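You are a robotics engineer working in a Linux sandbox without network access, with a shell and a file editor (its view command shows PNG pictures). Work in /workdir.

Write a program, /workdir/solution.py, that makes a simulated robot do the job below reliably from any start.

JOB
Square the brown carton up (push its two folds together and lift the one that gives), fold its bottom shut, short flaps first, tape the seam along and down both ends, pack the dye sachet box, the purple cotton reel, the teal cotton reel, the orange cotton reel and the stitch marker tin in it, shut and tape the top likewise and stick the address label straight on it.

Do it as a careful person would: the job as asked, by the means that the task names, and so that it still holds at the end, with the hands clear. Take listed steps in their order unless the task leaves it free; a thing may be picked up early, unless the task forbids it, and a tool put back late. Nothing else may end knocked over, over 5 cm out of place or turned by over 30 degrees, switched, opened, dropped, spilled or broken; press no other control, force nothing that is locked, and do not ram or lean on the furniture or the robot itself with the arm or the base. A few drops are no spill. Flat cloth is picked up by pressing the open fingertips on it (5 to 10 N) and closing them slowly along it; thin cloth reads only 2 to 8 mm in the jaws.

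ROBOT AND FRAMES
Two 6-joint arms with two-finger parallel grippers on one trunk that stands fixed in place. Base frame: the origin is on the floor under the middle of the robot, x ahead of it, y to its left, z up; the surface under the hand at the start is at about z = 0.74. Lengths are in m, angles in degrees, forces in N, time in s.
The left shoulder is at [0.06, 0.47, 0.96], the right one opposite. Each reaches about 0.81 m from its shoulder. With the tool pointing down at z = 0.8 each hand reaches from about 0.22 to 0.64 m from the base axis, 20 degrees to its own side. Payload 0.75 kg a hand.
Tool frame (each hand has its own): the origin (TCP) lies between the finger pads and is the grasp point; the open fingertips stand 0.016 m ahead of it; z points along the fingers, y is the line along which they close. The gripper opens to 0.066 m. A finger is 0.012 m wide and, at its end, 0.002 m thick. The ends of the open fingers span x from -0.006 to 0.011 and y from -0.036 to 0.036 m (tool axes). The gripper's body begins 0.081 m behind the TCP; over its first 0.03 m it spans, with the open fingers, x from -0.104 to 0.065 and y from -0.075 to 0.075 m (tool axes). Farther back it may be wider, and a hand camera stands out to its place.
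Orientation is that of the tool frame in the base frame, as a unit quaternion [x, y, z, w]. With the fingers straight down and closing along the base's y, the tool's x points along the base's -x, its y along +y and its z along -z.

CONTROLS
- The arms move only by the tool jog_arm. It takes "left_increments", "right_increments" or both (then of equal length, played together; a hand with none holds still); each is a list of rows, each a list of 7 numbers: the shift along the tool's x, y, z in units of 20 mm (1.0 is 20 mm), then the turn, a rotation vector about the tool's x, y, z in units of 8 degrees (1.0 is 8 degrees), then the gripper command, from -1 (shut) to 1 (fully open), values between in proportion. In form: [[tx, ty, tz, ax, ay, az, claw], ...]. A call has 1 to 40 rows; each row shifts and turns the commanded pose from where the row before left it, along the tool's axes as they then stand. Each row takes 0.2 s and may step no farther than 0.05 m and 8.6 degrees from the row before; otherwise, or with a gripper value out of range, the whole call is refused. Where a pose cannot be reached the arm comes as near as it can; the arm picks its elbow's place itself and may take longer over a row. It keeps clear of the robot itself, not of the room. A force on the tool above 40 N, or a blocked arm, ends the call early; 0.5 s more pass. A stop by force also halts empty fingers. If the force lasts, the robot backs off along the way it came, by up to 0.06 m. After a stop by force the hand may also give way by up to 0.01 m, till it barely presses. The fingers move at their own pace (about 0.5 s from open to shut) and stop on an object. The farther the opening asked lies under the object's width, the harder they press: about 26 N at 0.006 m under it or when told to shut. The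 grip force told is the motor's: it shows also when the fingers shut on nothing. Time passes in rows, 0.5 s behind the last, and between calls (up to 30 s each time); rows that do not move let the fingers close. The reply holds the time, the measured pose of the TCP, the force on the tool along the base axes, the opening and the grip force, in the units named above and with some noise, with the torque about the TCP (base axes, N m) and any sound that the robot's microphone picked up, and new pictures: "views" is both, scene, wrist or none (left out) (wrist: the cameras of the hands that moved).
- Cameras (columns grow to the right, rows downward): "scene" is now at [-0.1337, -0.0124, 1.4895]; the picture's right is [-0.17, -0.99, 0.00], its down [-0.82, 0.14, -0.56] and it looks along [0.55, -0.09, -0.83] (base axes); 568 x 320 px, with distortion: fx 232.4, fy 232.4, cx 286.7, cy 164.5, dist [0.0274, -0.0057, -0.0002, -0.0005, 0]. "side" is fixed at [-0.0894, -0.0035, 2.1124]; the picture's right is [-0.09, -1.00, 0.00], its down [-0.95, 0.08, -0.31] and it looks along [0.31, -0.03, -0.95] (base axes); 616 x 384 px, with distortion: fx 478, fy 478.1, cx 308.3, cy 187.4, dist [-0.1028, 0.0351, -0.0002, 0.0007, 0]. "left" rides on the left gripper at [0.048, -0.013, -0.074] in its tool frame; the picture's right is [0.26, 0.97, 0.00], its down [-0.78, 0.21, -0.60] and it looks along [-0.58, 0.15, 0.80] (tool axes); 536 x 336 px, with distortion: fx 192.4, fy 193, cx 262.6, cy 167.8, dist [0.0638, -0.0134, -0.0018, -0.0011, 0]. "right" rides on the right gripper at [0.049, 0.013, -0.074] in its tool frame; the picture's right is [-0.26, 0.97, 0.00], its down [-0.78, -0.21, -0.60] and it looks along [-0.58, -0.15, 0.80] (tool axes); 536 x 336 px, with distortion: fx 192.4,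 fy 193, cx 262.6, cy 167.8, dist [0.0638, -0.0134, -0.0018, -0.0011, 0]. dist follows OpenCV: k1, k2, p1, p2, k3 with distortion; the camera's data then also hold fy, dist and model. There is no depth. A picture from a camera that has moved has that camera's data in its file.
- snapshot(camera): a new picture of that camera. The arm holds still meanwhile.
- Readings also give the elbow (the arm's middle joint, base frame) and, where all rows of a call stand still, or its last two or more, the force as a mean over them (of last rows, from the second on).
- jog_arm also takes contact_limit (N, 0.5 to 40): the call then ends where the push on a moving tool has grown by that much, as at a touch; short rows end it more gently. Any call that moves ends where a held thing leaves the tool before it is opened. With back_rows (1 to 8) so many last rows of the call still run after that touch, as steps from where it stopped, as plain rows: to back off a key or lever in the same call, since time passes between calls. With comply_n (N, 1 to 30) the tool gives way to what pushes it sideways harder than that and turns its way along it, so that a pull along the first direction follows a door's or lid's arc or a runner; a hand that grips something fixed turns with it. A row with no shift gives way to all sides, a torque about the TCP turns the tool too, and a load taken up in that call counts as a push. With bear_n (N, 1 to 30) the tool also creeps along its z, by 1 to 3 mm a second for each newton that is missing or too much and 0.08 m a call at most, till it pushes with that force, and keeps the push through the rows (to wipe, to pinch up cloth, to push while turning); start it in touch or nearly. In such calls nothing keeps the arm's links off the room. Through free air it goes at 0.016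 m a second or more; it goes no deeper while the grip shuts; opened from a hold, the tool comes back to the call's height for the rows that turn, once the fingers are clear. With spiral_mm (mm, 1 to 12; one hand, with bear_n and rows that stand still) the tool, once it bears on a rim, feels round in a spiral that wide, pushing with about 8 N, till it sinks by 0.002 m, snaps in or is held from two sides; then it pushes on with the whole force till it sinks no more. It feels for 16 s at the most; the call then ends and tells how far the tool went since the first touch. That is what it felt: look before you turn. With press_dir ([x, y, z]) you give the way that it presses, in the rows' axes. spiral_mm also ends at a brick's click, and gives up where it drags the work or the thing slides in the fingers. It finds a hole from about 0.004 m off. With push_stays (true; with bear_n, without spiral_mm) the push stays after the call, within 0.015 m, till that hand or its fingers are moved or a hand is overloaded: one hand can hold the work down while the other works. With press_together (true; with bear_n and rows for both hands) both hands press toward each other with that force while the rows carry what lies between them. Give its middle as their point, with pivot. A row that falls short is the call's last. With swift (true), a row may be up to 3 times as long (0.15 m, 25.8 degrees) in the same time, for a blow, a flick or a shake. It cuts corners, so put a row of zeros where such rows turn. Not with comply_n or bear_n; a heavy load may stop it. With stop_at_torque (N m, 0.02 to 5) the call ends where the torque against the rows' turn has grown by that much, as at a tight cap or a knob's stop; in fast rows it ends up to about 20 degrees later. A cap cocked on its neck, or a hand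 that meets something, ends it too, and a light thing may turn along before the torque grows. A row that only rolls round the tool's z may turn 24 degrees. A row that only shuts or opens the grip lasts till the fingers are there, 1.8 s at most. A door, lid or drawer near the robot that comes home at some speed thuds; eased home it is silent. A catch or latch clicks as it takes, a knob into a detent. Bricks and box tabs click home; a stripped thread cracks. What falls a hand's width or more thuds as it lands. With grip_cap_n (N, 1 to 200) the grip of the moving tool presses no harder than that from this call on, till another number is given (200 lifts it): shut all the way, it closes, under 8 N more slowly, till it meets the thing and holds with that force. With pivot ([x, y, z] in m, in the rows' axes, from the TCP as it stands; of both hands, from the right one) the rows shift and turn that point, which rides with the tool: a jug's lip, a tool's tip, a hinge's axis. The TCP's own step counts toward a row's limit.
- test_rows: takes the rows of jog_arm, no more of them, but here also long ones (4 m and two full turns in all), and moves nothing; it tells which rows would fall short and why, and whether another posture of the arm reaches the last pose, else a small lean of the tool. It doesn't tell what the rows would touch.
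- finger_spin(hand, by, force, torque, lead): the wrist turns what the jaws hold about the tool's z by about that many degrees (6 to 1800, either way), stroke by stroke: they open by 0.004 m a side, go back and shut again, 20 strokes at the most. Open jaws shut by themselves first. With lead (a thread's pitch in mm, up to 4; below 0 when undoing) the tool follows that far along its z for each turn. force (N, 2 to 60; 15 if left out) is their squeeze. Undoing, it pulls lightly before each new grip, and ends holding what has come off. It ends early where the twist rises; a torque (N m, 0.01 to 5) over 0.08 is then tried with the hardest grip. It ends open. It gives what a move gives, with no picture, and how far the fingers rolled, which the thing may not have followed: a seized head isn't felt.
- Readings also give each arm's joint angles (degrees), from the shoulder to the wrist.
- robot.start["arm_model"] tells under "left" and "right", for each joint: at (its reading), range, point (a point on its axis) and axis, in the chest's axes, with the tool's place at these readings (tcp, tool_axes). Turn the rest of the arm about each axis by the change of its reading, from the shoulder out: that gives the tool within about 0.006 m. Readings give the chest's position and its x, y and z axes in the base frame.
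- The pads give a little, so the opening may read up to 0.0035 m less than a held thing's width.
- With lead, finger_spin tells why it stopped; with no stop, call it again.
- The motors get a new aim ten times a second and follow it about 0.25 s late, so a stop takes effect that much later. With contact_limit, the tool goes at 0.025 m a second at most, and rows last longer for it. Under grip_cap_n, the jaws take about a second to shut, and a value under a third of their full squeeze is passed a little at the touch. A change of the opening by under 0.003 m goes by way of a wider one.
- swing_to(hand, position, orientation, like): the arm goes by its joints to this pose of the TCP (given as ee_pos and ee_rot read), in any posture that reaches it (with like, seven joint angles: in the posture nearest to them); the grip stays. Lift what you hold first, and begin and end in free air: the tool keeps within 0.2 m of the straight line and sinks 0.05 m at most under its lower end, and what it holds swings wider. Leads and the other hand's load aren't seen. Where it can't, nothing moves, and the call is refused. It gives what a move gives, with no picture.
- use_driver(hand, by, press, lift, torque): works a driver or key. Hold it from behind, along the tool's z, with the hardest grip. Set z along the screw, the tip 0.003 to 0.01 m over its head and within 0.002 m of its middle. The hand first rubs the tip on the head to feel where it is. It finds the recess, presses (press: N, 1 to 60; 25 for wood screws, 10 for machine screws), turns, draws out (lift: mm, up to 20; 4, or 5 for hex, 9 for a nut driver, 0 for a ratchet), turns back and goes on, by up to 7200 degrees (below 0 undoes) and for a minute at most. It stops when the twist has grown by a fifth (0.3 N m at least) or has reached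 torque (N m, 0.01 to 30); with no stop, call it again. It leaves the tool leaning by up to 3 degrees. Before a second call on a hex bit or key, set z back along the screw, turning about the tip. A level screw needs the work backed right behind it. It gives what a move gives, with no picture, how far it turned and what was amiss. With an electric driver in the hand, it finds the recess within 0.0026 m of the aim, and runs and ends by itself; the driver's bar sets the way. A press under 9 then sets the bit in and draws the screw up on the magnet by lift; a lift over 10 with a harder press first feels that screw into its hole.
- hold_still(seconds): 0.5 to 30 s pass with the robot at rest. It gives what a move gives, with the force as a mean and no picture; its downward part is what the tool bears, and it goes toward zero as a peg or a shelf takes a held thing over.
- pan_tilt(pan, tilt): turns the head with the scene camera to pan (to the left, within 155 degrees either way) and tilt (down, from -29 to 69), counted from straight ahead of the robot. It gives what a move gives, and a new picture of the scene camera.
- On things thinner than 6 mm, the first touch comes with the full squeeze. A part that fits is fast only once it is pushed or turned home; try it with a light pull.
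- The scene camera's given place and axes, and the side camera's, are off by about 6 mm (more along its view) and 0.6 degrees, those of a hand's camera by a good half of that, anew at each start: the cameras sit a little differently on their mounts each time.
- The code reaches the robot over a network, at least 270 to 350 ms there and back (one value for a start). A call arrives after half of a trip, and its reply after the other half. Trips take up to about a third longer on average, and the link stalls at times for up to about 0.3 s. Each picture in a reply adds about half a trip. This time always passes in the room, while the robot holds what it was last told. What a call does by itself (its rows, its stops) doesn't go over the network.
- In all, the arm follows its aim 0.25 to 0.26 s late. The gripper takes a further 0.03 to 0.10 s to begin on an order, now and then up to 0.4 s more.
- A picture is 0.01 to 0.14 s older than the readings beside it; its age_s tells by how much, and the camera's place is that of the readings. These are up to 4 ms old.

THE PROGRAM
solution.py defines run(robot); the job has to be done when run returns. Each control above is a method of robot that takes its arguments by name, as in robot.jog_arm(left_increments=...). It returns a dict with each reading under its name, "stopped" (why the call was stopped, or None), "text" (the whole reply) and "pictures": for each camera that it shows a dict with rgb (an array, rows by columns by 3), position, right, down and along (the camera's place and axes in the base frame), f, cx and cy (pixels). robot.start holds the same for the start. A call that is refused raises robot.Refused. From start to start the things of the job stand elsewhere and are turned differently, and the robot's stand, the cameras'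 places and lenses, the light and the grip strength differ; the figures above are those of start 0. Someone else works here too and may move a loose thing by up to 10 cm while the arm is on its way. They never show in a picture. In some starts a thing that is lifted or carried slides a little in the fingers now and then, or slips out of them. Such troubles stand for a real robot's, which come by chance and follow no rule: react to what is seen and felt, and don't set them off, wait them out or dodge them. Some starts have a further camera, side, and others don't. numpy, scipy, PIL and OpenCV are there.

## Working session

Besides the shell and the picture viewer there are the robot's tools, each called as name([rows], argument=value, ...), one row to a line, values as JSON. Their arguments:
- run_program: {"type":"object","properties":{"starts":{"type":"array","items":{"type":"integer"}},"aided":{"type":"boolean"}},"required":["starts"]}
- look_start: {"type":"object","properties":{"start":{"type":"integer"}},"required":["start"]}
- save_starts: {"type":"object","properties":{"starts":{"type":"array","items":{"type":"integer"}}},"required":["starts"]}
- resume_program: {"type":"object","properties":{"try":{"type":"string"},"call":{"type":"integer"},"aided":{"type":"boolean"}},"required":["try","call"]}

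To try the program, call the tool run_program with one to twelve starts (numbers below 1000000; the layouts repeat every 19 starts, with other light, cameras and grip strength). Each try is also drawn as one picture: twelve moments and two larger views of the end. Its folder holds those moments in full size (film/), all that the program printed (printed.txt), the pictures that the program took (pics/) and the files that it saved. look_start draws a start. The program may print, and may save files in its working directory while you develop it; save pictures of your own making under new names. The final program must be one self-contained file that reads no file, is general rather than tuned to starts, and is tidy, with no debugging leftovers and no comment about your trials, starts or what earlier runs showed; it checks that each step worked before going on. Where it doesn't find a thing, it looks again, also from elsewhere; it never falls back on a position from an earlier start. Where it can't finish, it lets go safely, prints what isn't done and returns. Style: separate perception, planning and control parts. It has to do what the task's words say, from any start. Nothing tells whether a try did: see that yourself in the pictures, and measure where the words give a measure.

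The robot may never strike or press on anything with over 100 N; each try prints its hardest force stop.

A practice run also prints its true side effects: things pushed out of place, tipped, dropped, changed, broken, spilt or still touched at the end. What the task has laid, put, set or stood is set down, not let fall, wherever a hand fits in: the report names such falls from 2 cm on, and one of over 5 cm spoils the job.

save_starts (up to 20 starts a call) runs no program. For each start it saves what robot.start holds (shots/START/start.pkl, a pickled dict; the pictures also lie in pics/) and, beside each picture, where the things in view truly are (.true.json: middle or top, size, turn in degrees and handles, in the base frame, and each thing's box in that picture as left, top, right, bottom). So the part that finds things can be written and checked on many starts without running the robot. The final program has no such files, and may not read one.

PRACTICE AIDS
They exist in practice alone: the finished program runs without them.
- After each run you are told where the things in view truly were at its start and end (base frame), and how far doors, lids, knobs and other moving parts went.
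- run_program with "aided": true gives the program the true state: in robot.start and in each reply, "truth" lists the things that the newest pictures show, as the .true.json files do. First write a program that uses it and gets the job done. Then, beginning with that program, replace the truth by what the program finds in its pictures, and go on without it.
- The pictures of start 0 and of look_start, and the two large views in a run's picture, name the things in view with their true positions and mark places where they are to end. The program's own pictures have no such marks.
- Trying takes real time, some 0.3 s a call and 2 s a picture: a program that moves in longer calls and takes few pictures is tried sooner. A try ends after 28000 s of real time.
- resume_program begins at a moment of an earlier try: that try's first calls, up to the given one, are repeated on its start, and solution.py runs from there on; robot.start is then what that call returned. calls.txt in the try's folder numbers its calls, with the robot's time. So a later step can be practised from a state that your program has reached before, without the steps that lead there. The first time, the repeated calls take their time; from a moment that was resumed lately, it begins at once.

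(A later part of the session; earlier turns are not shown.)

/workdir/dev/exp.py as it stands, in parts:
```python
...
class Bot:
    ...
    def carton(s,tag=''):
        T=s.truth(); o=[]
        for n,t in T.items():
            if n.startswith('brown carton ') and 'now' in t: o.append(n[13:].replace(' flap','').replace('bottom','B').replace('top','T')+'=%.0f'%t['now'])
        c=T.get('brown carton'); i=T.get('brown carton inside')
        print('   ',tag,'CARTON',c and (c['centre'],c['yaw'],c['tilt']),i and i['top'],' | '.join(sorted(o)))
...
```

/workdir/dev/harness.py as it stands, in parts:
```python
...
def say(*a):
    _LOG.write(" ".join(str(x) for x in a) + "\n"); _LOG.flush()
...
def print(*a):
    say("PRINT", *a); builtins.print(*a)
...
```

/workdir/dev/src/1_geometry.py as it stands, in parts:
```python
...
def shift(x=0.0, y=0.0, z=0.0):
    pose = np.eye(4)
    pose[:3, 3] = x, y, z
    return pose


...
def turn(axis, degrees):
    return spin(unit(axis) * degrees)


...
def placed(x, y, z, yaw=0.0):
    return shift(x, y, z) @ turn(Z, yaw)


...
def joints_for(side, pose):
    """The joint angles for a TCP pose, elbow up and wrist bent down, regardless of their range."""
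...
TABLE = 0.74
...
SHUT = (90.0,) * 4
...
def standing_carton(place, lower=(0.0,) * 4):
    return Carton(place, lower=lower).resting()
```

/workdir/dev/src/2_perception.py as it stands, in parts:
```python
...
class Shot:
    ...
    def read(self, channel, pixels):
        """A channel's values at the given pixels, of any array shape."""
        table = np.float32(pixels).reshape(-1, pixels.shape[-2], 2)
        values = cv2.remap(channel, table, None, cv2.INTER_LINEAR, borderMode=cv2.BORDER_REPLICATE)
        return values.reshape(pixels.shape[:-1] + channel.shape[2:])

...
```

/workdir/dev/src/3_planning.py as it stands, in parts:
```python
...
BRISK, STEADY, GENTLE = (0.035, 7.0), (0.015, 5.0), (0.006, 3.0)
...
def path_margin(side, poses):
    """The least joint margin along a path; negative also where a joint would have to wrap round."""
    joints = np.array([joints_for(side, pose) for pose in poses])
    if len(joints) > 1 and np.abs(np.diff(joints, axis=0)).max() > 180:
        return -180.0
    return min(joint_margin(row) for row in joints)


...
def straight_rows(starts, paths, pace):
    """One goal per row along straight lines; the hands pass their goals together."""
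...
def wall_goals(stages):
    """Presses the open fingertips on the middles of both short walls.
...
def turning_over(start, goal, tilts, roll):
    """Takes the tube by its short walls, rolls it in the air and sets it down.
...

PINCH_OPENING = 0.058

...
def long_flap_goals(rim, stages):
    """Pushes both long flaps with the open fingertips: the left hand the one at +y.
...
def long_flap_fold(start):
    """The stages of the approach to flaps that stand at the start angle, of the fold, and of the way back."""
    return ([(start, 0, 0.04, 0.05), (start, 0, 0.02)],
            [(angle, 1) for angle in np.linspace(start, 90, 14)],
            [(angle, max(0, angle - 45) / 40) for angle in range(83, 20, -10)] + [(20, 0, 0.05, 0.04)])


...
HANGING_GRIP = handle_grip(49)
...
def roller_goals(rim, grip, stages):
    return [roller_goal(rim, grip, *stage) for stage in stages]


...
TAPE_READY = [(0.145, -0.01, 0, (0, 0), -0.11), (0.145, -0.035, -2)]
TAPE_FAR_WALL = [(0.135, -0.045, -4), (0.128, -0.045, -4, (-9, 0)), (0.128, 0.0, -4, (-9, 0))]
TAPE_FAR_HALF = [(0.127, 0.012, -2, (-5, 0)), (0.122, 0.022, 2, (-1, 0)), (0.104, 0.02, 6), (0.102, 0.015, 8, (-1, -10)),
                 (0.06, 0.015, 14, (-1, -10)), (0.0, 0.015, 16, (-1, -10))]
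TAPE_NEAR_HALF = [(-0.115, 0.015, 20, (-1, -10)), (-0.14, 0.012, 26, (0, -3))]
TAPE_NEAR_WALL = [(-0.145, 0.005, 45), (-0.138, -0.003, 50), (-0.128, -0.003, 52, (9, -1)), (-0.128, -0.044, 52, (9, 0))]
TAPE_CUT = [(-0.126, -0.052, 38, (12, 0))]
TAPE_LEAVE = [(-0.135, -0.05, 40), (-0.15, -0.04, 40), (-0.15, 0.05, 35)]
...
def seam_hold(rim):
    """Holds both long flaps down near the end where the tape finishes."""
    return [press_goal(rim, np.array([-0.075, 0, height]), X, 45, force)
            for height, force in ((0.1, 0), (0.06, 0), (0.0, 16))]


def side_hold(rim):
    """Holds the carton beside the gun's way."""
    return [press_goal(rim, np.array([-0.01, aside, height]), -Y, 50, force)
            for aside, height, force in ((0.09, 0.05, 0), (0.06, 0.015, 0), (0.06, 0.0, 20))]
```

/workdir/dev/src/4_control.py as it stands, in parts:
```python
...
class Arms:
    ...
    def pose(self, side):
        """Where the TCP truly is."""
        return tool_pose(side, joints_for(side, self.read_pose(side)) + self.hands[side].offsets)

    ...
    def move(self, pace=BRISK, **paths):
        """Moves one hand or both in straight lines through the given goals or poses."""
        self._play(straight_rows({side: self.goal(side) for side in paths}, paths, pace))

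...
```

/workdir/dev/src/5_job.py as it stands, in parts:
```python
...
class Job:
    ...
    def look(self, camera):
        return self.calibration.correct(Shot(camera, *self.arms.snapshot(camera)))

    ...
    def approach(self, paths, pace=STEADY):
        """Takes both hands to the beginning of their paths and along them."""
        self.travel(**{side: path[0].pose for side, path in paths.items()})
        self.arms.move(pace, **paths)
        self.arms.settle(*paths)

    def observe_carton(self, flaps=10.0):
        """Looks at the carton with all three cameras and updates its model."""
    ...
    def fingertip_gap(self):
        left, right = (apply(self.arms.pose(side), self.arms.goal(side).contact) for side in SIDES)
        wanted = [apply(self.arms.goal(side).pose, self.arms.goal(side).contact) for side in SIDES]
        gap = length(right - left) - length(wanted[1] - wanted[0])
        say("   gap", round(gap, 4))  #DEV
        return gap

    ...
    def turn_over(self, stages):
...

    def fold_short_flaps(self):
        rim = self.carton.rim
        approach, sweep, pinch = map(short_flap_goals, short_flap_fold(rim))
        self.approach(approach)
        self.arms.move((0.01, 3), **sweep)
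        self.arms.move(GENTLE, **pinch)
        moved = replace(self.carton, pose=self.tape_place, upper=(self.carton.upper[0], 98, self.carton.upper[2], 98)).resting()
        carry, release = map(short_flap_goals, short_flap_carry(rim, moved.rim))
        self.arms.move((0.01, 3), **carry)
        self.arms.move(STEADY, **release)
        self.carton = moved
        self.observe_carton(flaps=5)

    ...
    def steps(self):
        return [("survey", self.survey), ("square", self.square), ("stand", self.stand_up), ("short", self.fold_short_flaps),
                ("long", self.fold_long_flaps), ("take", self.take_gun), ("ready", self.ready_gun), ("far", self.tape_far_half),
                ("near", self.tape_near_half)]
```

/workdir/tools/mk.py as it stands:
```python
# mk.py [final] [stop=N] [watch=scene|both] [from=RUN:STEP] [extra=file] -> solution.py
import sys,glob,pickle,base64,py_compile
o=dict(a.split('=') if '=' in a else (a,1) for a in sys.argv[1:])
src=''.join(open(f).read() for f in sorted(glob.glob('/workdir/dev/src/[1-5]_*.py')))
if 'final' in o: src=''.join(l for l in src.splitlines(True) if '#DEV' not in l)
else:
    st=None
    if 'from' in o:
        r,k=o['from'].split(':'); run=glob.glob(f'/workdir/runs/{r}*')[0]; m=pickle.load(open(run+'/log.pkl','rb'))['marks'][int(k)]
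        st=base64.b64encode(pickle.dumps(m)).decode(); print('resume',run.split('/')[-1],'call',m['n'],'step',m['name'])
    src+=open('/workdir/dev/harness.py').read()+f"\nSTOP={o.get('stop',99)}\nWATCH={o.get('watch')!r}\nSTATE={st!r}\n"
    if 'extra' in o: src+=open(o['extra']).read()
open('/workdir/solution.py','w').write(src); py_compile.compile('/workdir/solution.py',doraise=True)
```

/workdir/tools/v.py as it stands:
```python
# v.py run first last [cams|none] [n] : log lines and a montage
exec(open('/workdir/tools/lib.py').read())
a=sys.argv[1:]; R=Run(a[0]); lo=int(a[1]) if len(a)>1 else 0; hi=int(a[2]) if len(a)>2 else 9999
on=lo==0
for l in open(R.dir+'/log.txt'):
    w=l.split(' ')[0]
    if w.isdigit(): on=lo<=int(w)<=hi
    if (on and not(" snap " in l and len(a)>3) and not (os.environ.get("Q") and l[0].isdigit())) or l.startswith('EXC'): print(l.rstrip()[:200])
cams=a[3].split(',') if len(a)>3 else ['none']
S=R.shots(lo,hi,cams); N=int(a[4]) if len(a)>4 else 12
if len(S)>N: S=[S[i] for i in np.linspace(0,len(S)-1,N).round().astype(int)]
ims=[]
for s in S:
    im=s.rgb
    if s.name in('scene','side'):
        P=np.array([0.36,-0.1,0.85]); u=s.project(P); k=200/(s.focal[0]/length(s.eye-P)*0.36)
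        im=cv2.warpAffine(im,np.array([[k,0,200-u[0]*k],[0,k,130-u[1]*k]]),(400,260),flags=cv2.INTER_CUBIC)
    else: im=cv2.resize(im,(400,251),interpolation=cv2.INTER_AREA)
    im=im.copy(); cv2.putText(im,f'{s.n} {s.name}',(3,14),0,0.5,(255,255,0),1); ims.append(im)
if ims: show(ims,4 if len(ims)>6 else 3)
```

View /workdir/view/a.png

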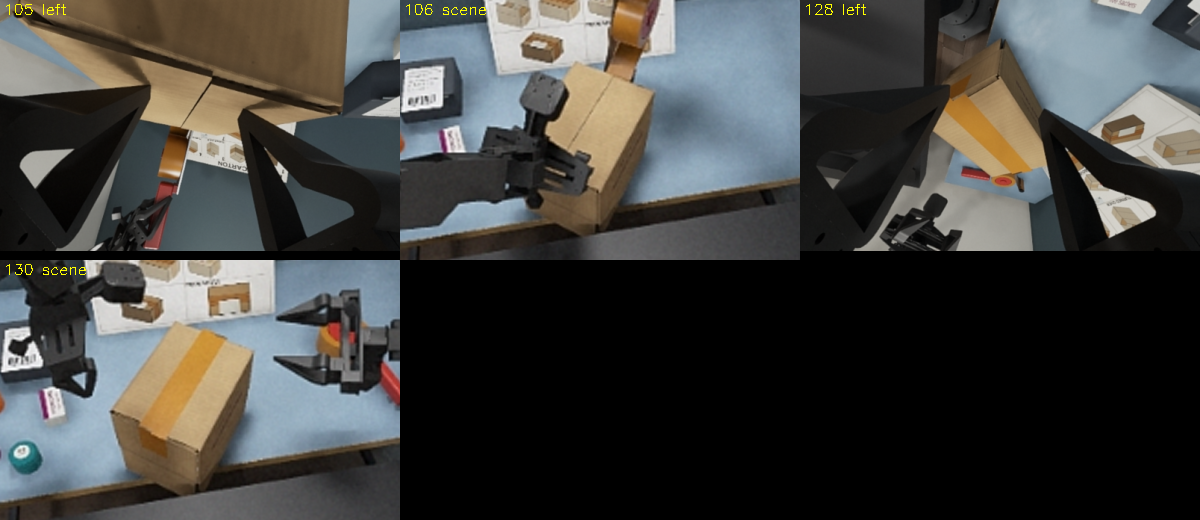

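```bash
cd /workdir; python3 - <<'E'
p='dev/src/3_planning.py'; s=open(p).read()
s=s.replace('''PINCH_OPENING = 0.058''','''def turning_upright(bottom_up, upright):
    return turning_over(bottom_up.pose, upright.pose @ turn(X, 180), (40, 138), 180)


PINCH_OPENING = 0.058''')
open(p,'w').write(s)
p='dev/src/5_job.py'; s=open(p).read()
s=s.replace('''    def fold_short_flaps(self):''','''    def turn_upright(self):
        upright = replace(standing_carton(self.pack_place, SHUT), skew=180 - self.carton.skew)
        self.turn_over(turning_upright(self.carton, upright))
        self.carton = upright
        self.observe_carton(flaps=3)

    def fold_short_flaps(self):''')
s=s.replace('''("near", self.tape_near_half)]''','''("near", self.tape_near_half), ("flip", self.turn_upright)]''')
open(p,'w').write(s)
E
python3 tools/mk.py from=053:9 watch=scene
```

```text
resume 053_start15 call 130 step end
```

resume_program(try="053_start15", call=130, aided=true)

```text
start 15: the program ran to its end; ended at 370 s after 7 calls; force stops 1, the hardest at 49 N; side effects: yarn carton is still touched; picture: runs/054_start15/film.png
truly, at the start (base frame, m): brown carton middle [0.442, -0.045, 0.742], turned -90.0 degrees; dye sachet box middle [0.449, 0.183, 0.755], turned 10.0 degrees; brown carton inside top [0.397, -0.045, 0.818], turned -90.0 degrees; purple cotton reel middle [0.362, 0.306, 0.761], turned -159.0 degrees; teal cotton reel middle [0.337, 0.23, 0.761], turned -80.0 degrees; orange cotton reel middle [0.479, 0.308, 0.761], turned -128.0 degrees; stitch marker tin middle [0.38, 0.399, 0.753], turned 77.0 degrees; address label middle [0.562, 0.23, 0.815], turned -90.0 degrees; brown carton left bottom flap middle [0.357, -0.01,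 0.748], turned to 0.0 degrees (shut 90.0, open 0.0); brown carton front bottom flap middle [0.353, -0.045, 0.742], turned to 0.0 degrees (shut 90.0, open 0.0); brown carton left wall middle [0.442, -0.01, 0.748], turned to 2.0 degrees (shut 90.0, open 0.0); brown carton back bottom flap middle [0.353, -0.195, 0.751], turned to 0.0 degrees (shut 90.0, open 0.0); brown carton left top flap middle [0.527, -0.01, 0.748], turned to 0.0 degrees (shut 90.0, open 0.0); brown carton back wall middle [0.442, -0.195, 0.751], turned to 178.0 degrees (shut 90.0, open 0.0); brown carton front top flap middle [0.531, -0.045, 0.742], turned to 0.0 degrees (shut 90.0, open 0.0); brown carton back top flap middle [0.531, -0.195, 0.751], turned to 0.0 degrees (shut 90.0, open 0.0)
truly, at the end (base frame, m): brown carton middle [0.299, -0.124, 0.866], turned -31.0 degrees; dye sachet box middle [0.449, 0.184, 0.755], turned 10.0 degrees; brown carton inside top [0.339, -0.059, 0.911], turned -31.0 degrees; purple cotton reel middle [0.362, 0.306, 0.761], turned -159.0 degrees; teal cotton reel middle [0.337, 0.23, 0.761], turned -80.0 degrees; orange cotton reel middle [0.479, 0.308, 0.761], turned -128.0 degrees; stitch marker tin middle [0.38, 0.399, 0.753], turned 77.0 degrees; address label middle [0.562, 0.23, 0.815], turned -90.0 degrees; brown carton front bottom flap middle [0.319, -0.092, 0.917], turned to 90.6 degrees (shut 90.0, open 0.0); brown carton right bottom flap middle [0.407, -0.098, 0.904], turned to 103.9 degrees (shut 90.0, open 0.0); brown carton left wall middle [0.247, -0.002, 0.866], turned to 87.4 degrees (shut 90.0, open 0.0); brown carton back bottom flap middle [0.365, -0.029, 0.917], turned to 90.6 degrees (shut 90.0, open 0.0); brown carton left bottom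 flap middle [0.277, -0.023, 0.904], turned to 104.1 degrees (shut 90.0, open 0.0); brown carton left top flap middle [0.246, -0.002, 0.782], turned to -0.3 degrees (shut 90.0, open 0.0); brown carton right wall middle [0.438, -0.119, 0.866], turned to 87.4 degrees (shut 90.0, open 0.0); brown carton back wall middle [0.385, 0.003, 0.866], turned to 92.6 degrees (shut 90.0, open 0.0)
truly, parts that move: brown carton left bottom flap turns from 90 (shut) to 0 (open) degrees: 0 at the start, 0 to 104.2 on the way, 104.1 at the end; brown carton front bottom flap turns from 90 (shut) to 0 (open) degrees: 0 at the start, 0 to 90.7 on the way, 90.6 at the end; brown carton left wall turns from 90 (shut) to 0 (open) degrees: 2 at the start, 2 to 87.4 on the way, 87.4 at the end; brown carton back bottom flap turns from 90 (shut) to 0 (open) degrees: 0 at the start, 0 to 90.7 on the way, 90.6 at the end; brown carton left top flap turns from 90 (shut) to 0 (open) degrees: 0 at the start, -0.3 to 0 on the way, -0.3 at the end; brown carton back wall turns from 90 (shut) to 0 (open) degrees: 178 at the start, 92.6 to 178 on the way, 92.6 at the end; brown carton front top flap turns from 90 (shut) to 0 (open) degrees: 0 at the start, 0 to 1.2 on the way, 1.2 at the end; brown carton back top flap turns from 90 (shut) to 0 (open) degrees: 0 at the start, 0 to 0 on the way, 0 at the end
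```

```bash
cd /workdir; python3 tools/v.py 054 0 999 scene 8
```

```text
== 9 flip (call 130)
132 t347 approach:1362 jog_ | l [0.217 0.012 0.881] e[0 1 0] r0.4 | r [ 0.454 -0.153  0.88 ] e[ 2 -1 -1] r0.3
      TRUE in [0.337, -0.067, 0.911] yaw -36.0 tilt 90 bB=91 fB=91 lB=104 lW=87 rB=104 rW=87
133 t350 turn_over:1431 jog_ | l [0.234 0.003 0.904] e[4 0 3] r0.4 F[-3  1 -6] T0.32 | r [ 0.44  -0.14   0.902] e[0 4 1] r0.6 F[11  0 -5] T0.24
      TRUE in [0.338, -0.066, 0.911] yaw -32.0 tilt 90 bB=91 fB=91 lB=104 lW=87 rB=104 rW=87
   gap -0.0054
134 t359 turn_over:1433 jog_ | l [0.327 0.093 0.979] e[ 41  -5 158] r130.4 F[-3  1  3] T0.28 | r [ 0.339 -0.153  0.977] e[ 44   5 157] r130.7 F[1 1 2] T0.17
      TRUE in [0.336, -0.064, 0.911] yaw -31.0 tilt 90 bB=91 bW=93 fB=91 lB=104 lW=87 rB=104 rW=87
135 t367 turn_over:1433 jog_ | l [0.279 0.093 0.869] e[-7 -5 48] r0.8 F[ 2 -2 -5] T0.28 | r [ 0.311 -0.132  0.922] e[ 16  26 101] r13.0 F[-2 -2  1] T0.36
    TEXT stopped in row 39 (right hand): the force on the tool passed its limit at 49 N (the readings are from after the stop); the commanded pose is now the measured one
      TRUE in [0.339, -0.059, 0.911] yaw -31.0 tilt 90 bB=91 bW=93 fB=91 lB=104 lW=87 rB=104 rW=87
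136 t369 turn_over:1433 swin | l [0.279 0.093 0.869] e[0 0 0] r0.2
137 t370 turn_over:1433 swin | r [ 0.311 -0.132  0.923] e[0 0 0] r0.2
EXC Traceback (most recent call last):
  File "solution.py", line 1621, in run
    say(f"== {k} {name} (call {rec.n})"); step()
                                          ~~~~^^
  File "solution.py", line 1445, in turn_upright
    self.turn_over(turning_upright(self.carton, upright))
    ~~~~~~~~~~~~~~^^^^^^^^^^^^^^^^^^^^^^^^^^^^^^^^^^^^^^^
  File "solution.py", line 1433, in turn_over
    self.arms.move(STEADY, **carry)
    ~~~~~~~~~~~~~~^^^^^^^^^^^^^^^^^
  File "solution.py", line 1250, in move
    self._play(straight_rows({side: self.goal(side) for side in paths}, paths, pace))
    ~~~~~~~~~~^^^^^^^^^^^^^^^^^^^^^^^^^^^^^^^^^^^^^^^^^^^^^^^^^^^^^^^^^^^^^^^^^^^^^^^
  File "solution.py", line 1313, in _play
    self._recover()
    ~~~~~~~~~~~~~^^
  File "solution.py", line 1325, in _recover
    raise Stopped(reason)
<run_path>.Stopped: stopped in row 39 (right hand): the force on the tool passed its limit at 49 N (the readings are from after the stop); the commanded pose is now the measured one
```

View /workdir/view/a.png

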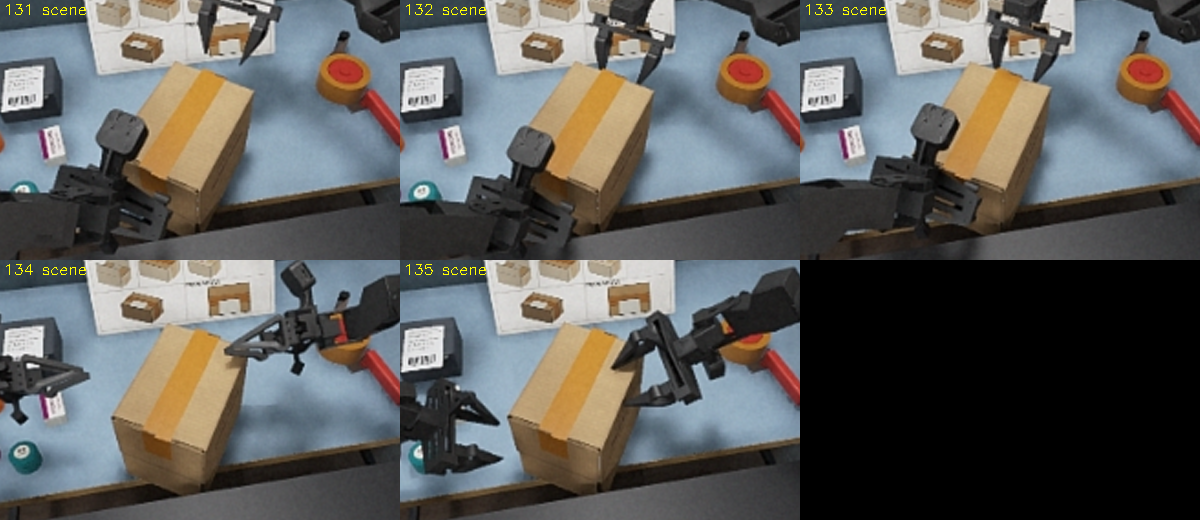

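```bash
cd /workdir; cat > dev/x3.py <<'E'
def t(job):
    arms = job.arms; start = job.carton.pose @ turn(Z, job.carton.skew - 90 + 3.3)
    def go(*st, pace=GENTLE): arms.move(pace, **wall_goals(list(st)))
    job.approach(wall_goals([(shift(z=0.05) @ start, 40, 0, 0.03), (start, 40, 0, 0.015)]))
    for tilt, f in ((40, 7), (40, 12), (48, 7), (48, 12)):
        say("--", tilt, f)
        go((start, tilt, 0, 0.01), (start, tilt, 0), (start, tilt, f)); job.fingertip_gap()
        go((shift(z=0.02) @ start, tilt, f)); job.fingertip_gap(); job.look("right"); job.look("left")
        go((start, tilt, f), (start, tilt, 0), (start, tilt, 0, 0.01))
Job.steps = (lambda old: lambda s: old(s)[:9] + [("t", lambda: t(s))])(Job.steps)
E
python3 tools/mk.py from=053:9 watch=scene extra=dev/x3.py
```

```text
resume 053_start15 call 130 step end
```

resume_program(try="053_start15", call=130, aided=true)

```text
start 15: the program ran to its end; ended at 381 s after 23 calls; force stops 0; side effects: none; picture: runs/055_start15/film.png
truly, at the start (base frame, m): brown carton middle [0.442, -0.045, 0.742], turned -90.0 degrees; dye sachet box middle [0.449, 0.183, 0.755], turned 10.0 degrees; brown carton inside top [0.397, -0.045, 0.818], turned -90.0 degrees; purple cotton reel middle [0.362, 0.306, 0.761], turned -159.0 degrees; teal cotton reel middle [0.337, 0.23, 0.761], turned -80.0 degrees; orange cotton reel middle [0.479, 0.308, 0.761], turned -128.0 degrees; stitch marker tin middle [0.38, 0.399, 0.753], turned 77.0 degrees; address label middle [0.562, 0.23, 0.815], turned -90.0 degrees; brown carton left bottom flap middle [0.357, -0.01, 0.748], turned to 0.0 degrees (shut 90.0, open 0.0); brown carton front bottom flap middle [0.353, -0.045, 0.742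], turned to 0.0 degrees (shut 90.0, open 0.0); brown carton left wall middle [0.442, -0.01, 0.748], turned to 2.0 degrees (shut 90.0, open 0.0); brown carton back bottom flap middle [0.353, -0.195, 0.751], turned to 0.0 degrees (shut 90.0, open 0.0); brown carton left top flap middle [0.527, -0.01, 0.748], turned to 0.0 degrees (shut 90.0, open 0.0); brown carton back wall middle [0.442, -0.195, 0.751], turned to 178.0 degrees (shut 90.0, open 0.0); brown carton front top flap middle [0.531, -0.045, 0.742], turned to 0.0 degrees (shut 90.0, open 0.0); brown carton back top flap middle [0.531, -0.195, 0.751], turned to 0.0 degrees (shut 90.0, open 0.0)
truly, at the end (base frame, m): brown carton middle [0.295, -0.134, 0.866], turned -32.0 degrees; dye sachet box middle [0.449, 0.184, 0.755], turned 10.0 degrees; brown carton inside top [0.335, -0.069, 0.911], turned -32.0 degrees; purple cotton reel middle [0.362, 0.306, 0.761], turned -159.0 degrees; teal cotton reel middle [0.337, 0.23, 0.761], turned -80.0 degrees; orange cotton reel middle [0.479, 0.308, 0.761], turned -128.0 degrees; stitch marker tin middle [0.38, 0.399, 0.753], turned 77.0 degrees; address label middle [0.562, 0.23, 0.815], turned -90.0 degrees; brown carton left wall middle [0.243, -0.012, 0.866], turned to 87.4 degrees (shut 90.0, open 0.0); brown carton right wall middle [0.433, -0.13, 0.866], turned to 87.4 degrees (shut 90.0, open 0.0); brown carton left bottom flap middle [0.274, -0.033, 0.904], turned to 104.1 degrees (shut 90.0, open 0.0); brown carton right bottom flap middle [0.403, -0.109, 0.904], turned to 104.0 degrees (shut 90.0, open 0.0); brown carton left top flap middle [0.243, -0.012, 0.782], turned to -0.3 degrees (shut 90.0, open 0.0); brown carton right top flap middle [0.433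, -0.129, 0.782], turned to 1.3 degrees (shut 90.0, open 0.0); brown carton front bottom flap middle [0.315, -0.102, 0.917], turned to 90.5 degrees (shut 90.0, open 0.0); brown carton back bottom flap middle [0.362, -0.04, 0.917], turned to 90.5 degrees (shut 90.0, open 0.0)
truly, parts that move: brown carton left bottom flap turns from 90 (shut) to 0 (open) degrees: 0 at the start, 0 to 104.2 on the way, 104.1 at the end; brown carton front bottom flap turns from 90 (shut) to 0 (open) degrees: 0 at the start, 0 to 90.6 on the way, 90.5 at the end; brown carton left wall turns from 90 (shut) to 0 (open) degrees: 2 at the start, 2 to 87.4 on the way, 87.4 at the end; brown carton back bottom flap turns from 90 (shut) to 0 (open) degrees: 0 at the start, 0 to 90.7 on the way, 90.5 at the end; brown carton left top flap turns from 90 (shut) to 0 (open) degrees: 0 at the start, -0.3 to 0 on the way, -0.3 at the end; brown carton back wall turns from 90 (shut) to 0 (open) degrees: 178 at the start, 92.6 to 178 on the way, 92.7 at the end; brown carton front top flap turns from 90 (shut) to 0 (open) degrees: 0 at the start, 0 to 0 on the way, 0 at the end; brown carton back top flap turns from 90 (shut) to 0 (open) degrees: 0 at the start, 0 to 0 on the way, 0 at the end
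```

```bash
cd /workdir; python3 tools/v.py - 0 999 left,right 8 | cut -c1-170
```

```text
== 9 t (call 130)
132 t346 approach:1362 jog_ | l [0.218 0.012 0.881] e[0 2 0] r0.4 | r [ 0.453 -0.153  0.878] e[ 1 -1 -2] r0.4
      TRUE in [0.337, -0.067, 0.911] yaw -36.0 tilt 90 bB=91 fB=91 lB=104 lW=87 rB=104 rW=87
133 t348 approach:1363 jog_ | r [ 0.453 -0.152  0.88 ] e[ 0  0 -1] r0.2
-- 40 7
134 t350 go:1645 jog_ | l [0.232 0.001 0.882] e[ 2 -1  2] r0.3 F[-7  9  4] T0.36 | r [ 0.438 -0.14   0.886] e[-2  4  5] r0.6 F[22  4 -3] T0.21
      TRUE in [0.336, -0.068, 0.911] yaw -32.0 tilt 90 bB=91 fB=91 lB=104 lW=87 rB=104 rW=87
   gap -0.0058
135 t352 go:1645 jog_ | l [0.233 0.002 0.903] e[3 0 2] r0.3 F[-4  2 -7] T0.30 | r [ 0.439 -0.14   0.905] e[-1  3  4] r0.5 F[ 6 -2 -6] T0.33
      TRUE in [0.337, -0.068, 0.911] yaw -32.0 tilt 90 bB=91 bW=93 fB=91 lB=104 lW=87 rB=104 rW=87
   gap -0.0053
138 t356 go:1645 jog_ | l [0.221 0.007 0.882] e[-1 -1  1] r0.2 | r [ 0.45  -0.151  0.882] e[ 2 -1  2] r0.2
      TRUE in [0.336, -0.067, 0.911] yaw -32.0 tilt 90 bB=91 fB=91 lB=104 lW=87 rB=104 rW=87
-- 40 12
139 t358 go:1645 jog_ | l [0.233 0.002 0.882] e[3 0 1] r0.3 F[-10  12   2] T0.33 | r [ 0.439 -0.139  0.886] e[-1  4  5] r0.6 F[23  1 -3] T0.28
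      TRUE in [0.336, -0.068, 0.911] yaw -32.0 tilt 90 bB=91 fB=91 lB=104 lW=87 rB=104 rW=87
   gap -0.0058
140 t360 go:1645 jog_ | l [0.233 0.003 0.904] e[3 1 3] r0.4 F[-7  4 -8] T0.28 | r [ 0.438 -0.14   0.905] e[-2  4  4] r0.5 F[10 -4 -6] T0.40
      TRUE in [0.336, -0.068, 0.912] yaw -32.0 tilt 90 bB=91 bW=93 fB=91 lB=104 lW=87 rB=104 rW=87
   gap -0.0059
143 t364 go:1645 jog_ | l [0.222 0.007 0.883] e[ 0 -1  2] r0.4 | r [ 0.45  -0.151  0.882] e[ 2 -1  1] r0.2
      TRUE in [0.336, -0.068, 0.911] yaw -32.0 tilt 90 bB=91 fB=91 lB=104 lW=87 rB=104 rW=87
-- 48 7
144 t366 go:1645 jog_ | l [0.232 0.003 0.878] e[3 0 0] r0.2 F[-6 12  4] T0.28 | r [ 0.44  -0.141  0.884] e[-1  3  5] r0.7 F[ 6 -3 -4] T0.22
      TRUE in [0.337, -0.068, 0.911] yaw -32.0 tilt 90 bB=91 fB=91 lB=104 lW=87 rB=104 rW=87
   gap -0.0046
145 t368 go:1645 jog_ | l [0.232 0.003 0.9  ] e[3 0 1] r0.2 F[-4  1 -7] T0.38 | r [ 0.44  -0.141  0.902] e[-1  3  3] r0.5 F[ 7 -2 -6] T0.40
      TRUE in [0.337, -0.069, 0.931] yaw -32.0 tilt 90 bB=91 fB=91 lB=104 lW=87 rB=104 rW=87
   gap -0.0047
148 t372 go:1645 jog_ | l [0.221 0.007 0.88 ] e[ 0 -1  2] r0.4 | r [ 0.451 -0.15   0.881] e[1 0 2] r0.3
      TRUE in [0.336, -0.069, 0.911] yaw -32.0 tilt 90 bB=90 fB=91 lB=104 lW=87 rB=104 rW=87
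-- 48 12
149 t374 go:1645 jog_ | l [0.232 0.002 0.879] e[ 2 -1  1] r0.2 F[-11  11   1] T0.38 | r [ 0.44  -0.141  0.883] e[-1  3  5] r0.6 F[16 -2 -5] T0.33
   gap -0.0049
150 t376 go:1645 jog_ | l [0.232 0.002 0.899] e[ 3 -1  0] r0.3 F[-8  4 -8] T0.35 | r [ 0.439 -0.141  0.901] e[-2  3  2] r0.3 F[11 -4 -7] T0.42
      TRUE in [0.336, -0.069, 0.93] yaw -32.0 tilt 90 bB=90 fB=91 lB=104 lW=87 rB=104 rW=87
   gap -0.0054
153 t380 go:1645 jog_ | l [0.221 0.007 0.881] e[ 0 -1  2] r0.4 | r [ 0.451 -0.151  0.881] e[ 2 -1  2] r0.2
      TRUE in [0.335, -0.069, 0.911] yaw -32.0 tilt 90 bB=90 fB=90 lB=104 lW=87 rB=104 rW=87
== 10 end (call 153)
```

View /workdir/view/a.png

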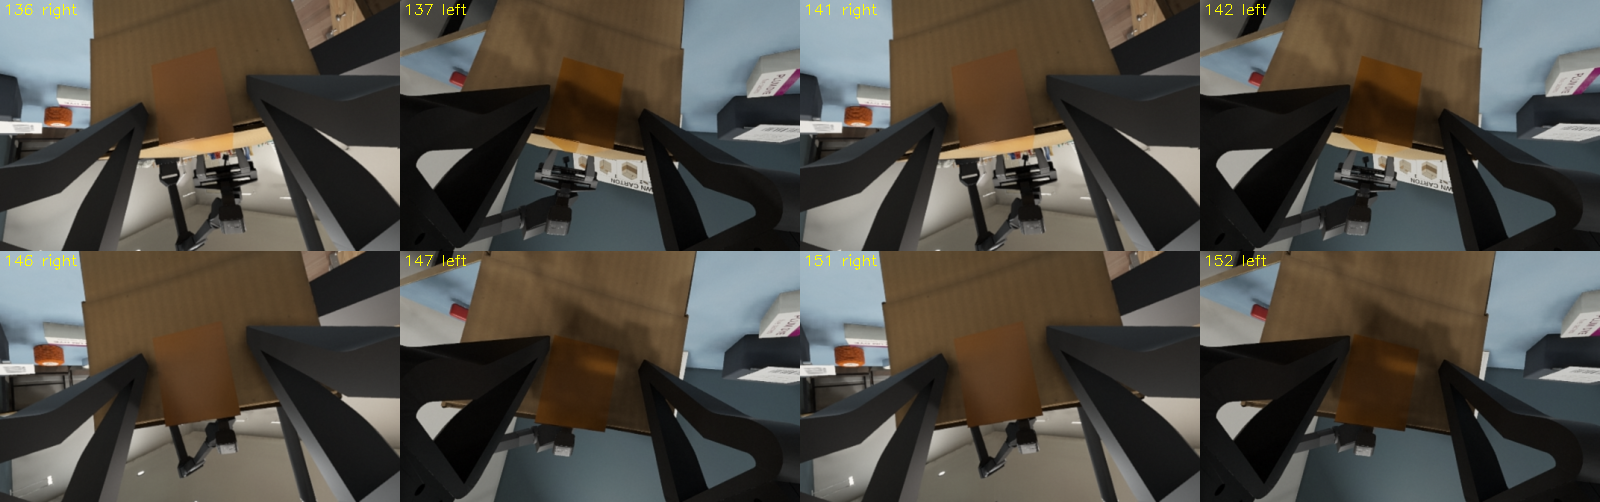

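```bash
cd /workdir
cat > /tmp/g.py <<'E'
exec(open('/workdir/tools/lib.py').read())
def dense(paths):
    st={s:replace(p[0],opening=0.066) for s,p in paths.items()}
    return straight_rows(st,paths,(0.04,15))
def m(paths): return [path_margin(s,[g.pose for g in r]) for s,r in dense(paths).items()]
up=standing_carton(placed(0.29,-0.03,TABLE,-88),SHUT)
for yaw in (-30,-35,-40,-45,-50,-55):
  for x in (0.31,0.34):
    row=[]
    for y in (-0.04,-0.08,-0.12,-0.16):
        c=replace(standing_carton(placed(x,y,TABLE,yaw)),upper=SHUT); rim=c.rim
        flip=m(wall_goals(sum(turning_over(c.pose,up.pose@turn(X,180),(50,130),180),[])))
        tp=TAPE_READY+TAPE_FAR_WALL+TAPE_FAR_HALF+TAPE_NEAR_HALF+TAPE_NEAR_WALL+TAPE_CUT+TAPE_LEAVE
        u=replace(standing_carton(placed(x,y,TABLE,yaw),SHUT),upper=SHUT)
        tape=m({'right':roller_goals(rim,HANGING_GRIP,tp)})+m({'right':roller_goals(u.rim,HANGING_GRIP,tp)})
        hold=[min(m({'left':seam_hold(r)+side_hold(r)})[0] for r in (rim,u.rim))]
        lf=np.min([m(long_flap_goals(r,sum(long_flap_fold(0),[]))) for r in (rim,u.rim)],axis=0)
        row.append('f%3d%3d t%3d%3d h%3d l%3d%3d |'%(*np.clip([*flip,*tape,*hold,*lf],-99,99),))
    print(yaw,x,*row)
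E
python3 /tmp/g.py
```

```text
-30 0.31 f  3  4 t 15 22 h-99 l 24  8 | f  4 10 t 33 28 h -3 l 19  5 | f  5 10 t 37 27 h -2 l 13  3 | f  5 10 t 37 26 h  1 l  6  3 |
-30 0.34 f  2-16 t 18 24 h-99 l 20  9 | f  3-14 t 35 28 h  0 l 15  7 | f  4  4 t 41 27 h  0 l  9  6 | f  5  4 t 40 26 h  3 l -4  6 |
-35 0.31 f  1 14 t-13 15 h-99 l 21  8 | f  2 16 t 21 24 h -3 l 16  5 | f  3 15 t 33 27 h  0 l 10  2 | f  4 14 t 34 27 h  4 l -8  1 |
-35 0.34 f  1  0 t -3 16 h-99 l 17  9 | f  2 10 t 23 25 h -4 l 12  6 | f  3 10 t 37 27 h  0 l  0  4 | f  4 10 t 38 26 h-16 l-16  3 |
-40 0.31 f  2 19 t-16-16 h-99 l 18 10 | f  2 21 t  5 17 h -6 l 13  6 | f  2 20 t 27 26 h -2 l -2  3 | f  3 18 t 30 28 h-16 l-16  0 |
-40 0.34 f  3 13 t-16 -3 h-99 l 14 10 | f  2 17 t  7 19 h -3 l -1  7 | f  3 16 t 29 27 h -6 l-16  4 | f  4 14 t 34 27 h-16 l-16  2 |
-45 0.31 f  2 23 t-16-16 h-99 l 15 12 | f  3 23 t-16  3 h -1 l -3  9 | f  3 23 t 14 20 h -6 l-16  5 | f  3 22 t 26 27 h-16 l-16  2 |
-45 0.34 f  1 19 t-16-16 h-99 l -8 12 | f  3 22 t-16  7 h -2 l-16  8 | f  4 21 t 16 21 h-16 l-16  5 | f  4 19 t 30 28 h-16 l-16  2 |
-50 0.31 f  1 23 t-16-16 h-99 l -8 16 | f  2 23 t-16-16 h -5 l-16 12 | f  3 23 t-10 13 h-16 l-16  8 | f  5 23 t 22 23 h-16 l-16  5 |
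-50 0.34 f  1 23 t-16-16 h-99 l-16 15 | f  2 23 t-16-16 h-16 l-16 11 | f  3 23 t -6 14 h-16 l-16  7 | f  5 23 t 23 24 h-16 l-16  4 |
-55 0.31 f  1 23 t-16-16 h-99 l-16 19 | f  2 23 t-16-16 h-99 l-16 15 | f  2 23 t-16-16 h-16 l-16 12 | f  4 23 t  7 17 h-16 l-16  8 |
-55 0.34 f  1 23 t-16-16 h-99 l-16 18 | f  2 23 t-16-16 h-16 l-16 14 | f  3 23 t-16-16 h-16 l-16 10 | f  4 23 t  9 17 h-16 l-16  7 |
```

```bash
cd /workdir; cat > /tmp/h.py <<'E'
exec(open('/workdir/tools/lib.py').read())
up=standing_carton(placed(0.29,-0.03,TABLE,-88),SHUT)
c=replace(standing_carton(placed(0.33,-0.1,TABLE,-35)),upper=SHUT); u=replace(standing_carton(placed(0.33,-0.1,TABLE,-35),SHUT),upper=SHUT)
P=wall_goals(sum(turning_over(c.pose,up.pose@turn(X,180),(50,130),180),[]))
for a,b in list(zip(P['left'],P['right']))[::2]: print(np.round(joints_for('left',a.pose)),np.round(joints_for('right',b.pose)))
for r in (c.rim,u.rim):
    print('hold')
    for g in seam_hold(r)+side_hold(r): print(np.round(joints_for('left',g.pose)))
    print('long'); P=long_flap_goals(r,sum(long_flap_fold(0),[]))
    for a,b in list(zip(P['left'],P['right']))[::5]: print(np.round(joints_for('left',a.pose)),np.round(joints_for('right',b.pose)))
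E
python3 /tmp/h.py
```

```text
[ 88.  17. 108. -67.  42. 101.] [  20.   49.   52.   41.  108. -122.]
[ 85.  26. 105. -75.  37. 108.] [  23.   48.   63.   41.   99. -127.]
[ 85.  23. 105. -71.  38. 104.] [  23.   46.   62.   41.  101. -126.]
[ 79.   8. 109. -58.  32.  78.] [  21.   34.   69.   45.  100. -116.]
[ 64.  -0. 120. -10.  11.  11.] [  21.   20.   91.   50.   82. -111.]
[ 46.   0. 118.  58.  30. -77.] [  25.    7.  109.   56.   63. -103.]
[  33.   18.  128.  120.   71. -151.] [  21.   17.  129.  106.   80. -148.]
[ 33.  18. 128. 120.  71. -91.] [ 21.  17. 129. 106.  80. -88.]
[ 33.  18. 128. 120.  71. -31.] [ 21.  17. 129. 106.  80. -28.]
[ 33.  18. 128. 120.  71.  29.] [ 21.  17. 129. 106.  80.  32.]
[ 45.  23. 130. 111.  34.  34.] [ 33.  21. 135.  98.  41.  33.]
[ 45.  26. 130. 114.  35.  30.] [ 33.  24. 134. 101.  42.  28.]
[ 38.  11. 136.  96.  36.  45.] [ 25.   9. 139.  83.  45.  43.]
hold
[ 79.  18.  81. -39.  52.  61.]
[ 79.  20.  86. -43.  47.  67.]
[ 79.  24.  92. -50.  40.  77.]
[ 41.  41.  55.  50.  81. -91.]
[ 44.  44.  57.  51.  76. -93.]
[ 44.  45.  59.  52.  74. -95.]
long
[ 36.  43.  46.  56.  90. -88.] [ 53. -25. 125.   2.  49.  -3.]
[ 42.  45.  52.  57.  80. -92.] [ 53. -11. 122.   2.  36.  -3.]
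[ 45.  47.  52.  57.  77. -92.] [ 53.  -4. 119.   2.  33.  -3.]
[ 47.  49.  53.  58.  73. -94.] [ 53.   1. 120.   2.  27.  -3.]
[ 44.  46.  51.  57.  78. -91.] [ 53.  -6. 120.   2.  35.  -3.]
hold
[ 79.  22.  90. -47.  43.  73.]
[ 79.  26.  93. -53.  38.  80.]
[ 79.  32.  96. -63.  34.  93.]
[  41.   45.   62.   52.   74. -100.]
[  44.   49.   62.   54.   70. -101.]
[  44.   50.   63.   54.   69. -103.]
long
[ 36.  45.  57.  57.  83. -99.] [ 53. -21. 136.   2.  33.  -4.]
[  42.   49.   58.   59.   74. -101.] [ 53.  -3. 130.   3.  21.  -4.]
[  45.   52.   57.   59.   71. -101.] [ 53.   4. 126.   3.  18.  -4.]
[  47.   56.   56.   61.   69. -103.] [ 53.  10. 125.   4.  13.  -5.]
[  44.   51.   57.   59.   72. -100.] [ 53.   1. 127.   3.  19.  -4.]
```

```bash
cd /workdir; python3 -c "
import pickle
d=pickle.load(open('shots/0/start.pkl','rb'))
m=d['arm_model']['left']
for j in (m['joints'] if isinstance(m,dict) and 'joints' in m else m): print(j)
"
```

```text
at
range
point
axis
slides
tcp
tool_axes
```

```bash
cd /workdir; python3 -c "
import pickle
d=pickle.load(open('shots/0/start.pkl','rb'))
m=d['arm_model']['left']; print(m['range'], m['at'])
"
```

```text
[[-175.0, 175.0], [-104.0, 70.0], [0.0, 0.0], [2.0, 178.0], [-175.0, 175.0], [-105.0, 126.0], [-175.0, 175.0]] [51.62, 14.83, 0.0, 78.77, -0.01, 87.28, 51.37]
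```

```bash
cd /workdir; sed -i 's/(40, 138), 180)/(50, 130), 180)/' dev/src/3_planning.py; python3 tools/mk.py from=053:9 watch=scene
```

```text
resume 053_start15 call 130 step end
```

resume_program(try="053_start15", call=130, aided=true)

```text
start 15: the program ran to its end; ended at 378 s after 10 calls; force stops 0; side effects: none; picture: runs/056_start15/film.png
truly, at the start (base frame, m): brown carton middle [0.442, -0.045, 0.742], turned -90.0 degrees; dye sachet box middle [0.449, 0.183, 0.755], turned 10.0 degrees; brown carton inside top [0.397, -0.045, 0.818], turned -90.0 degrees; purple cotton reel middle [0.362, 0.306, 0.761], turned -159.0 degrees; teal cotton reel middle [0.337, 0.23, 0.761], turned -80.0 degrees; orange cotton reel middle [0.479, 0.308, 0.761], turned -128.0 degrees; stitch marker tin middle [0.38, 0.399, 0.753], turned 77.0 degrees; address label middle [0.562, 0.23, 0.815], turned -90.0 degrees; brown carton left bottom flap middle [0.357, -0.01, 0.748], turned to 0.0 degrees (shut 90.0, open 0.0); brown carton front bottom flap middle [0.353, -0.045, 0.742], turned to 0.0 degrees (shut 90.0, open 0.0); brown carton left wall middle [0.442, -0.01, 0.748], turned to 2.0 degrees (shut 90.0, open 0.0); brown carton back bottom flap middle [0.353, -0.195, 0.751], turned to 0.0 degrees (shut 90.0, open 0.0); brown carton left top flap middle [0.527, -0.01, 0.748], turned to 0.0 degrees (shut 90.0, open 0.0); brown carton back wall middle [0.442, -0.195, 0.751], turned to 178.0 degrees (shut 90.0, open 0.0); brown carton front top flap middle [0.531, -0.045, 0.742], turned to 0.0 degrees (shut 90.0, open 0.0); brown carton back top flap middle [0.531, -0.195, 0.751], turned to 0.0 degrees (shut 90.0, open 0.0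)
truly, at the end (base frame, m): brown carton middle [0.373, -0.023, 0.792], turned -88.0 degrees; dye sachet box middle [0.449, 0.184, 0.755], turned 10.0 degrees; purple cotton reel middle [0.362, 0.306, 0.761], turned -159.0 degrees; teal cotton reel middle [0.337, 0.23, 0.761], turned -80.0 degrees; orange cotton reel middle [0.479, 0.308, 0.761], turned -128.0 degrees; stitch marker tin middle [0.38, 0.399, 0.753], turned 77.0 degrees; address label middle [0.562, 0.23, 0.815], turned -90.0 degrees; brown carton left top flap middle [0.293, 0.084, 0.877], turned to -0.3 degrees (shut 90.0, open 0.0); brown carton right top flap middle [0.3, -0.139, 0.877], turned to 1.3 degrees (shut 90.0, open 0.0); brown carton back top flap middle [0.22, -0.034, 0.881], turned to 0.3 degrees (shut 90.0, open 0.0); brown carton right wall middle [0.3, -0.14, 0.792], turned to 87.4 degrees (shut 90.0, open 0.0); brown carton left wall middle [0.293, 0.084, 0.792], turned to 87.4 degrees (shut 90.0, open 0.0); brown carton front top flap middle [0.372, -0.023, 0.881], turned to 1.2 degrees (shut 90.0, open 0.0); brown carton back wall middle [0.22, -0.034, 0.792], turned to 92.6 degrees (shut 90.0, open 0.0); brown carton right bottom flap middle [0.298, -0.102, 0.752], turned to 100.6 degrees (shut 90.0, open 0.0); brown carton left bottom flap middle [0.296, 0.046, 0.752], turned to 100.8 degrees (shut 90.0, open 0.0)
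truly, parts that move: brown carton left bottom flap turns from 90 (shut) to 0 (open) degrees: 0 at the start, 0 to 104.2 on the way, 100.8 at the end; brown carton front bottom flap turns from 90 (shut) to 0 (open) degrees: 0 at the start, 0 to 90.6 on the way, 90.6 at the end; brown carton left wall turns from 90 (shut) to 0 (open) degrees: 2 at the start, 2 to 87.4 on the way, 87.4 at the end; brown carton back bottom flap turns from 90 (shut) to 0 (open) degrees: 0 at the start, 0 to 90.7 on the way, 90.5 at the end; brown carton left top flap turns from 90 (shut) to 0 (open) degrees: 0 at the start, -0.3 to 0 on the way, -0.3 at the end; brown carton back wall turns from 90 (shut) to 0 (open) degrees: 178 at the start, 92.6 to 178 on the way, 92.6 at the end; brown carton front top flap turns from 90 (shut) to 0 (open) degrees: 0 at the start, 0 to 1.2 on the way, 1.2 at the end; brown carton back top flap turns from 90 (shut) to 0 (open) degrees: 0 at the start, 0 to 0.3 on the way, 0.3 at the end
```

```bash
cd /workdir; python3 tools/v.py - 0 999 scene 8 | cut -c1-170
```

```text
== 9 flip (call 130)
132 t346 approach:1362 jog_ | l [0.217 0.014 0.878] e[0 2 0] r0.2 | r [ 0.454 -0.153  0.878] e[1 0 0] r0.5
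      TRUE in [0.337, -0.067, 0.911] yaw -36.0 tilt 90 bB=91 fB=91 lB=104 lW=87 rB=104 rW=87
133 t349 turn_over:1431 jog_ | l [0.229 0.001 0.901] e[ 0 -2  3] r0.8 F[-4  1 -6] T0.49 | r [ 0.442 -0.141  0.899] e[0 4 1] r0.4 F[ 8 -1 -7] T0.45
      TRUE in [0.338, -0.067, 0.931] yaw -34.0 tilt 90 bB=91 fB=91 lB=104 lW=87 rB=104 rW=87
   gap -0.0026
134 t358 turn_over:1433 jog_ | l [0.332 0.097 0.979] e[ 46  -2 160] r119.2 F[-2  6  2] T0.15 | r [ 0.349 -0.163  0.976] e[ 55  -4 157] r118.9 F[ 4 -6  0] T0.08
      TRUE in [0.38, -0.026, 0.996] yaw -86.0 tilt 155 bB=91 fB=91 lB=103 lW=87 rB=103 rW=87
135 t367 turn_over:1433 jog_ | l [0.29  0.104 0.817] e[ 5  5 -1] r1.5 F[0 9 4] T0.32 | r [ 0.292 -0.159  0.815] e[-3  0 -4] r1.5 F[-3 -9  4] T0.42
      TRUE tilt 90 bB=90 bW=93 fB=91 lB=101 lW=87 rB=101 rW=87
   gap 0.0052
136 t372 turn_over:1435 jog_ | l [0.285 0.144 0.865] e[1 0 1] r0.1 | r [ 0.297 -0.206  0.862] e[ 1 -2 -2] r0.5
      TRUE tilt 90 bW=93 lB=101 lW=87 rB=101 rW=87
      confirm 0.002399414776883687 202 0.9805825242718447
   carton [ 0.2916 -0.0298  0.792 ] -88.1 92.2 [1. 1. 1. 0.]
== 10 end (call 140)
```

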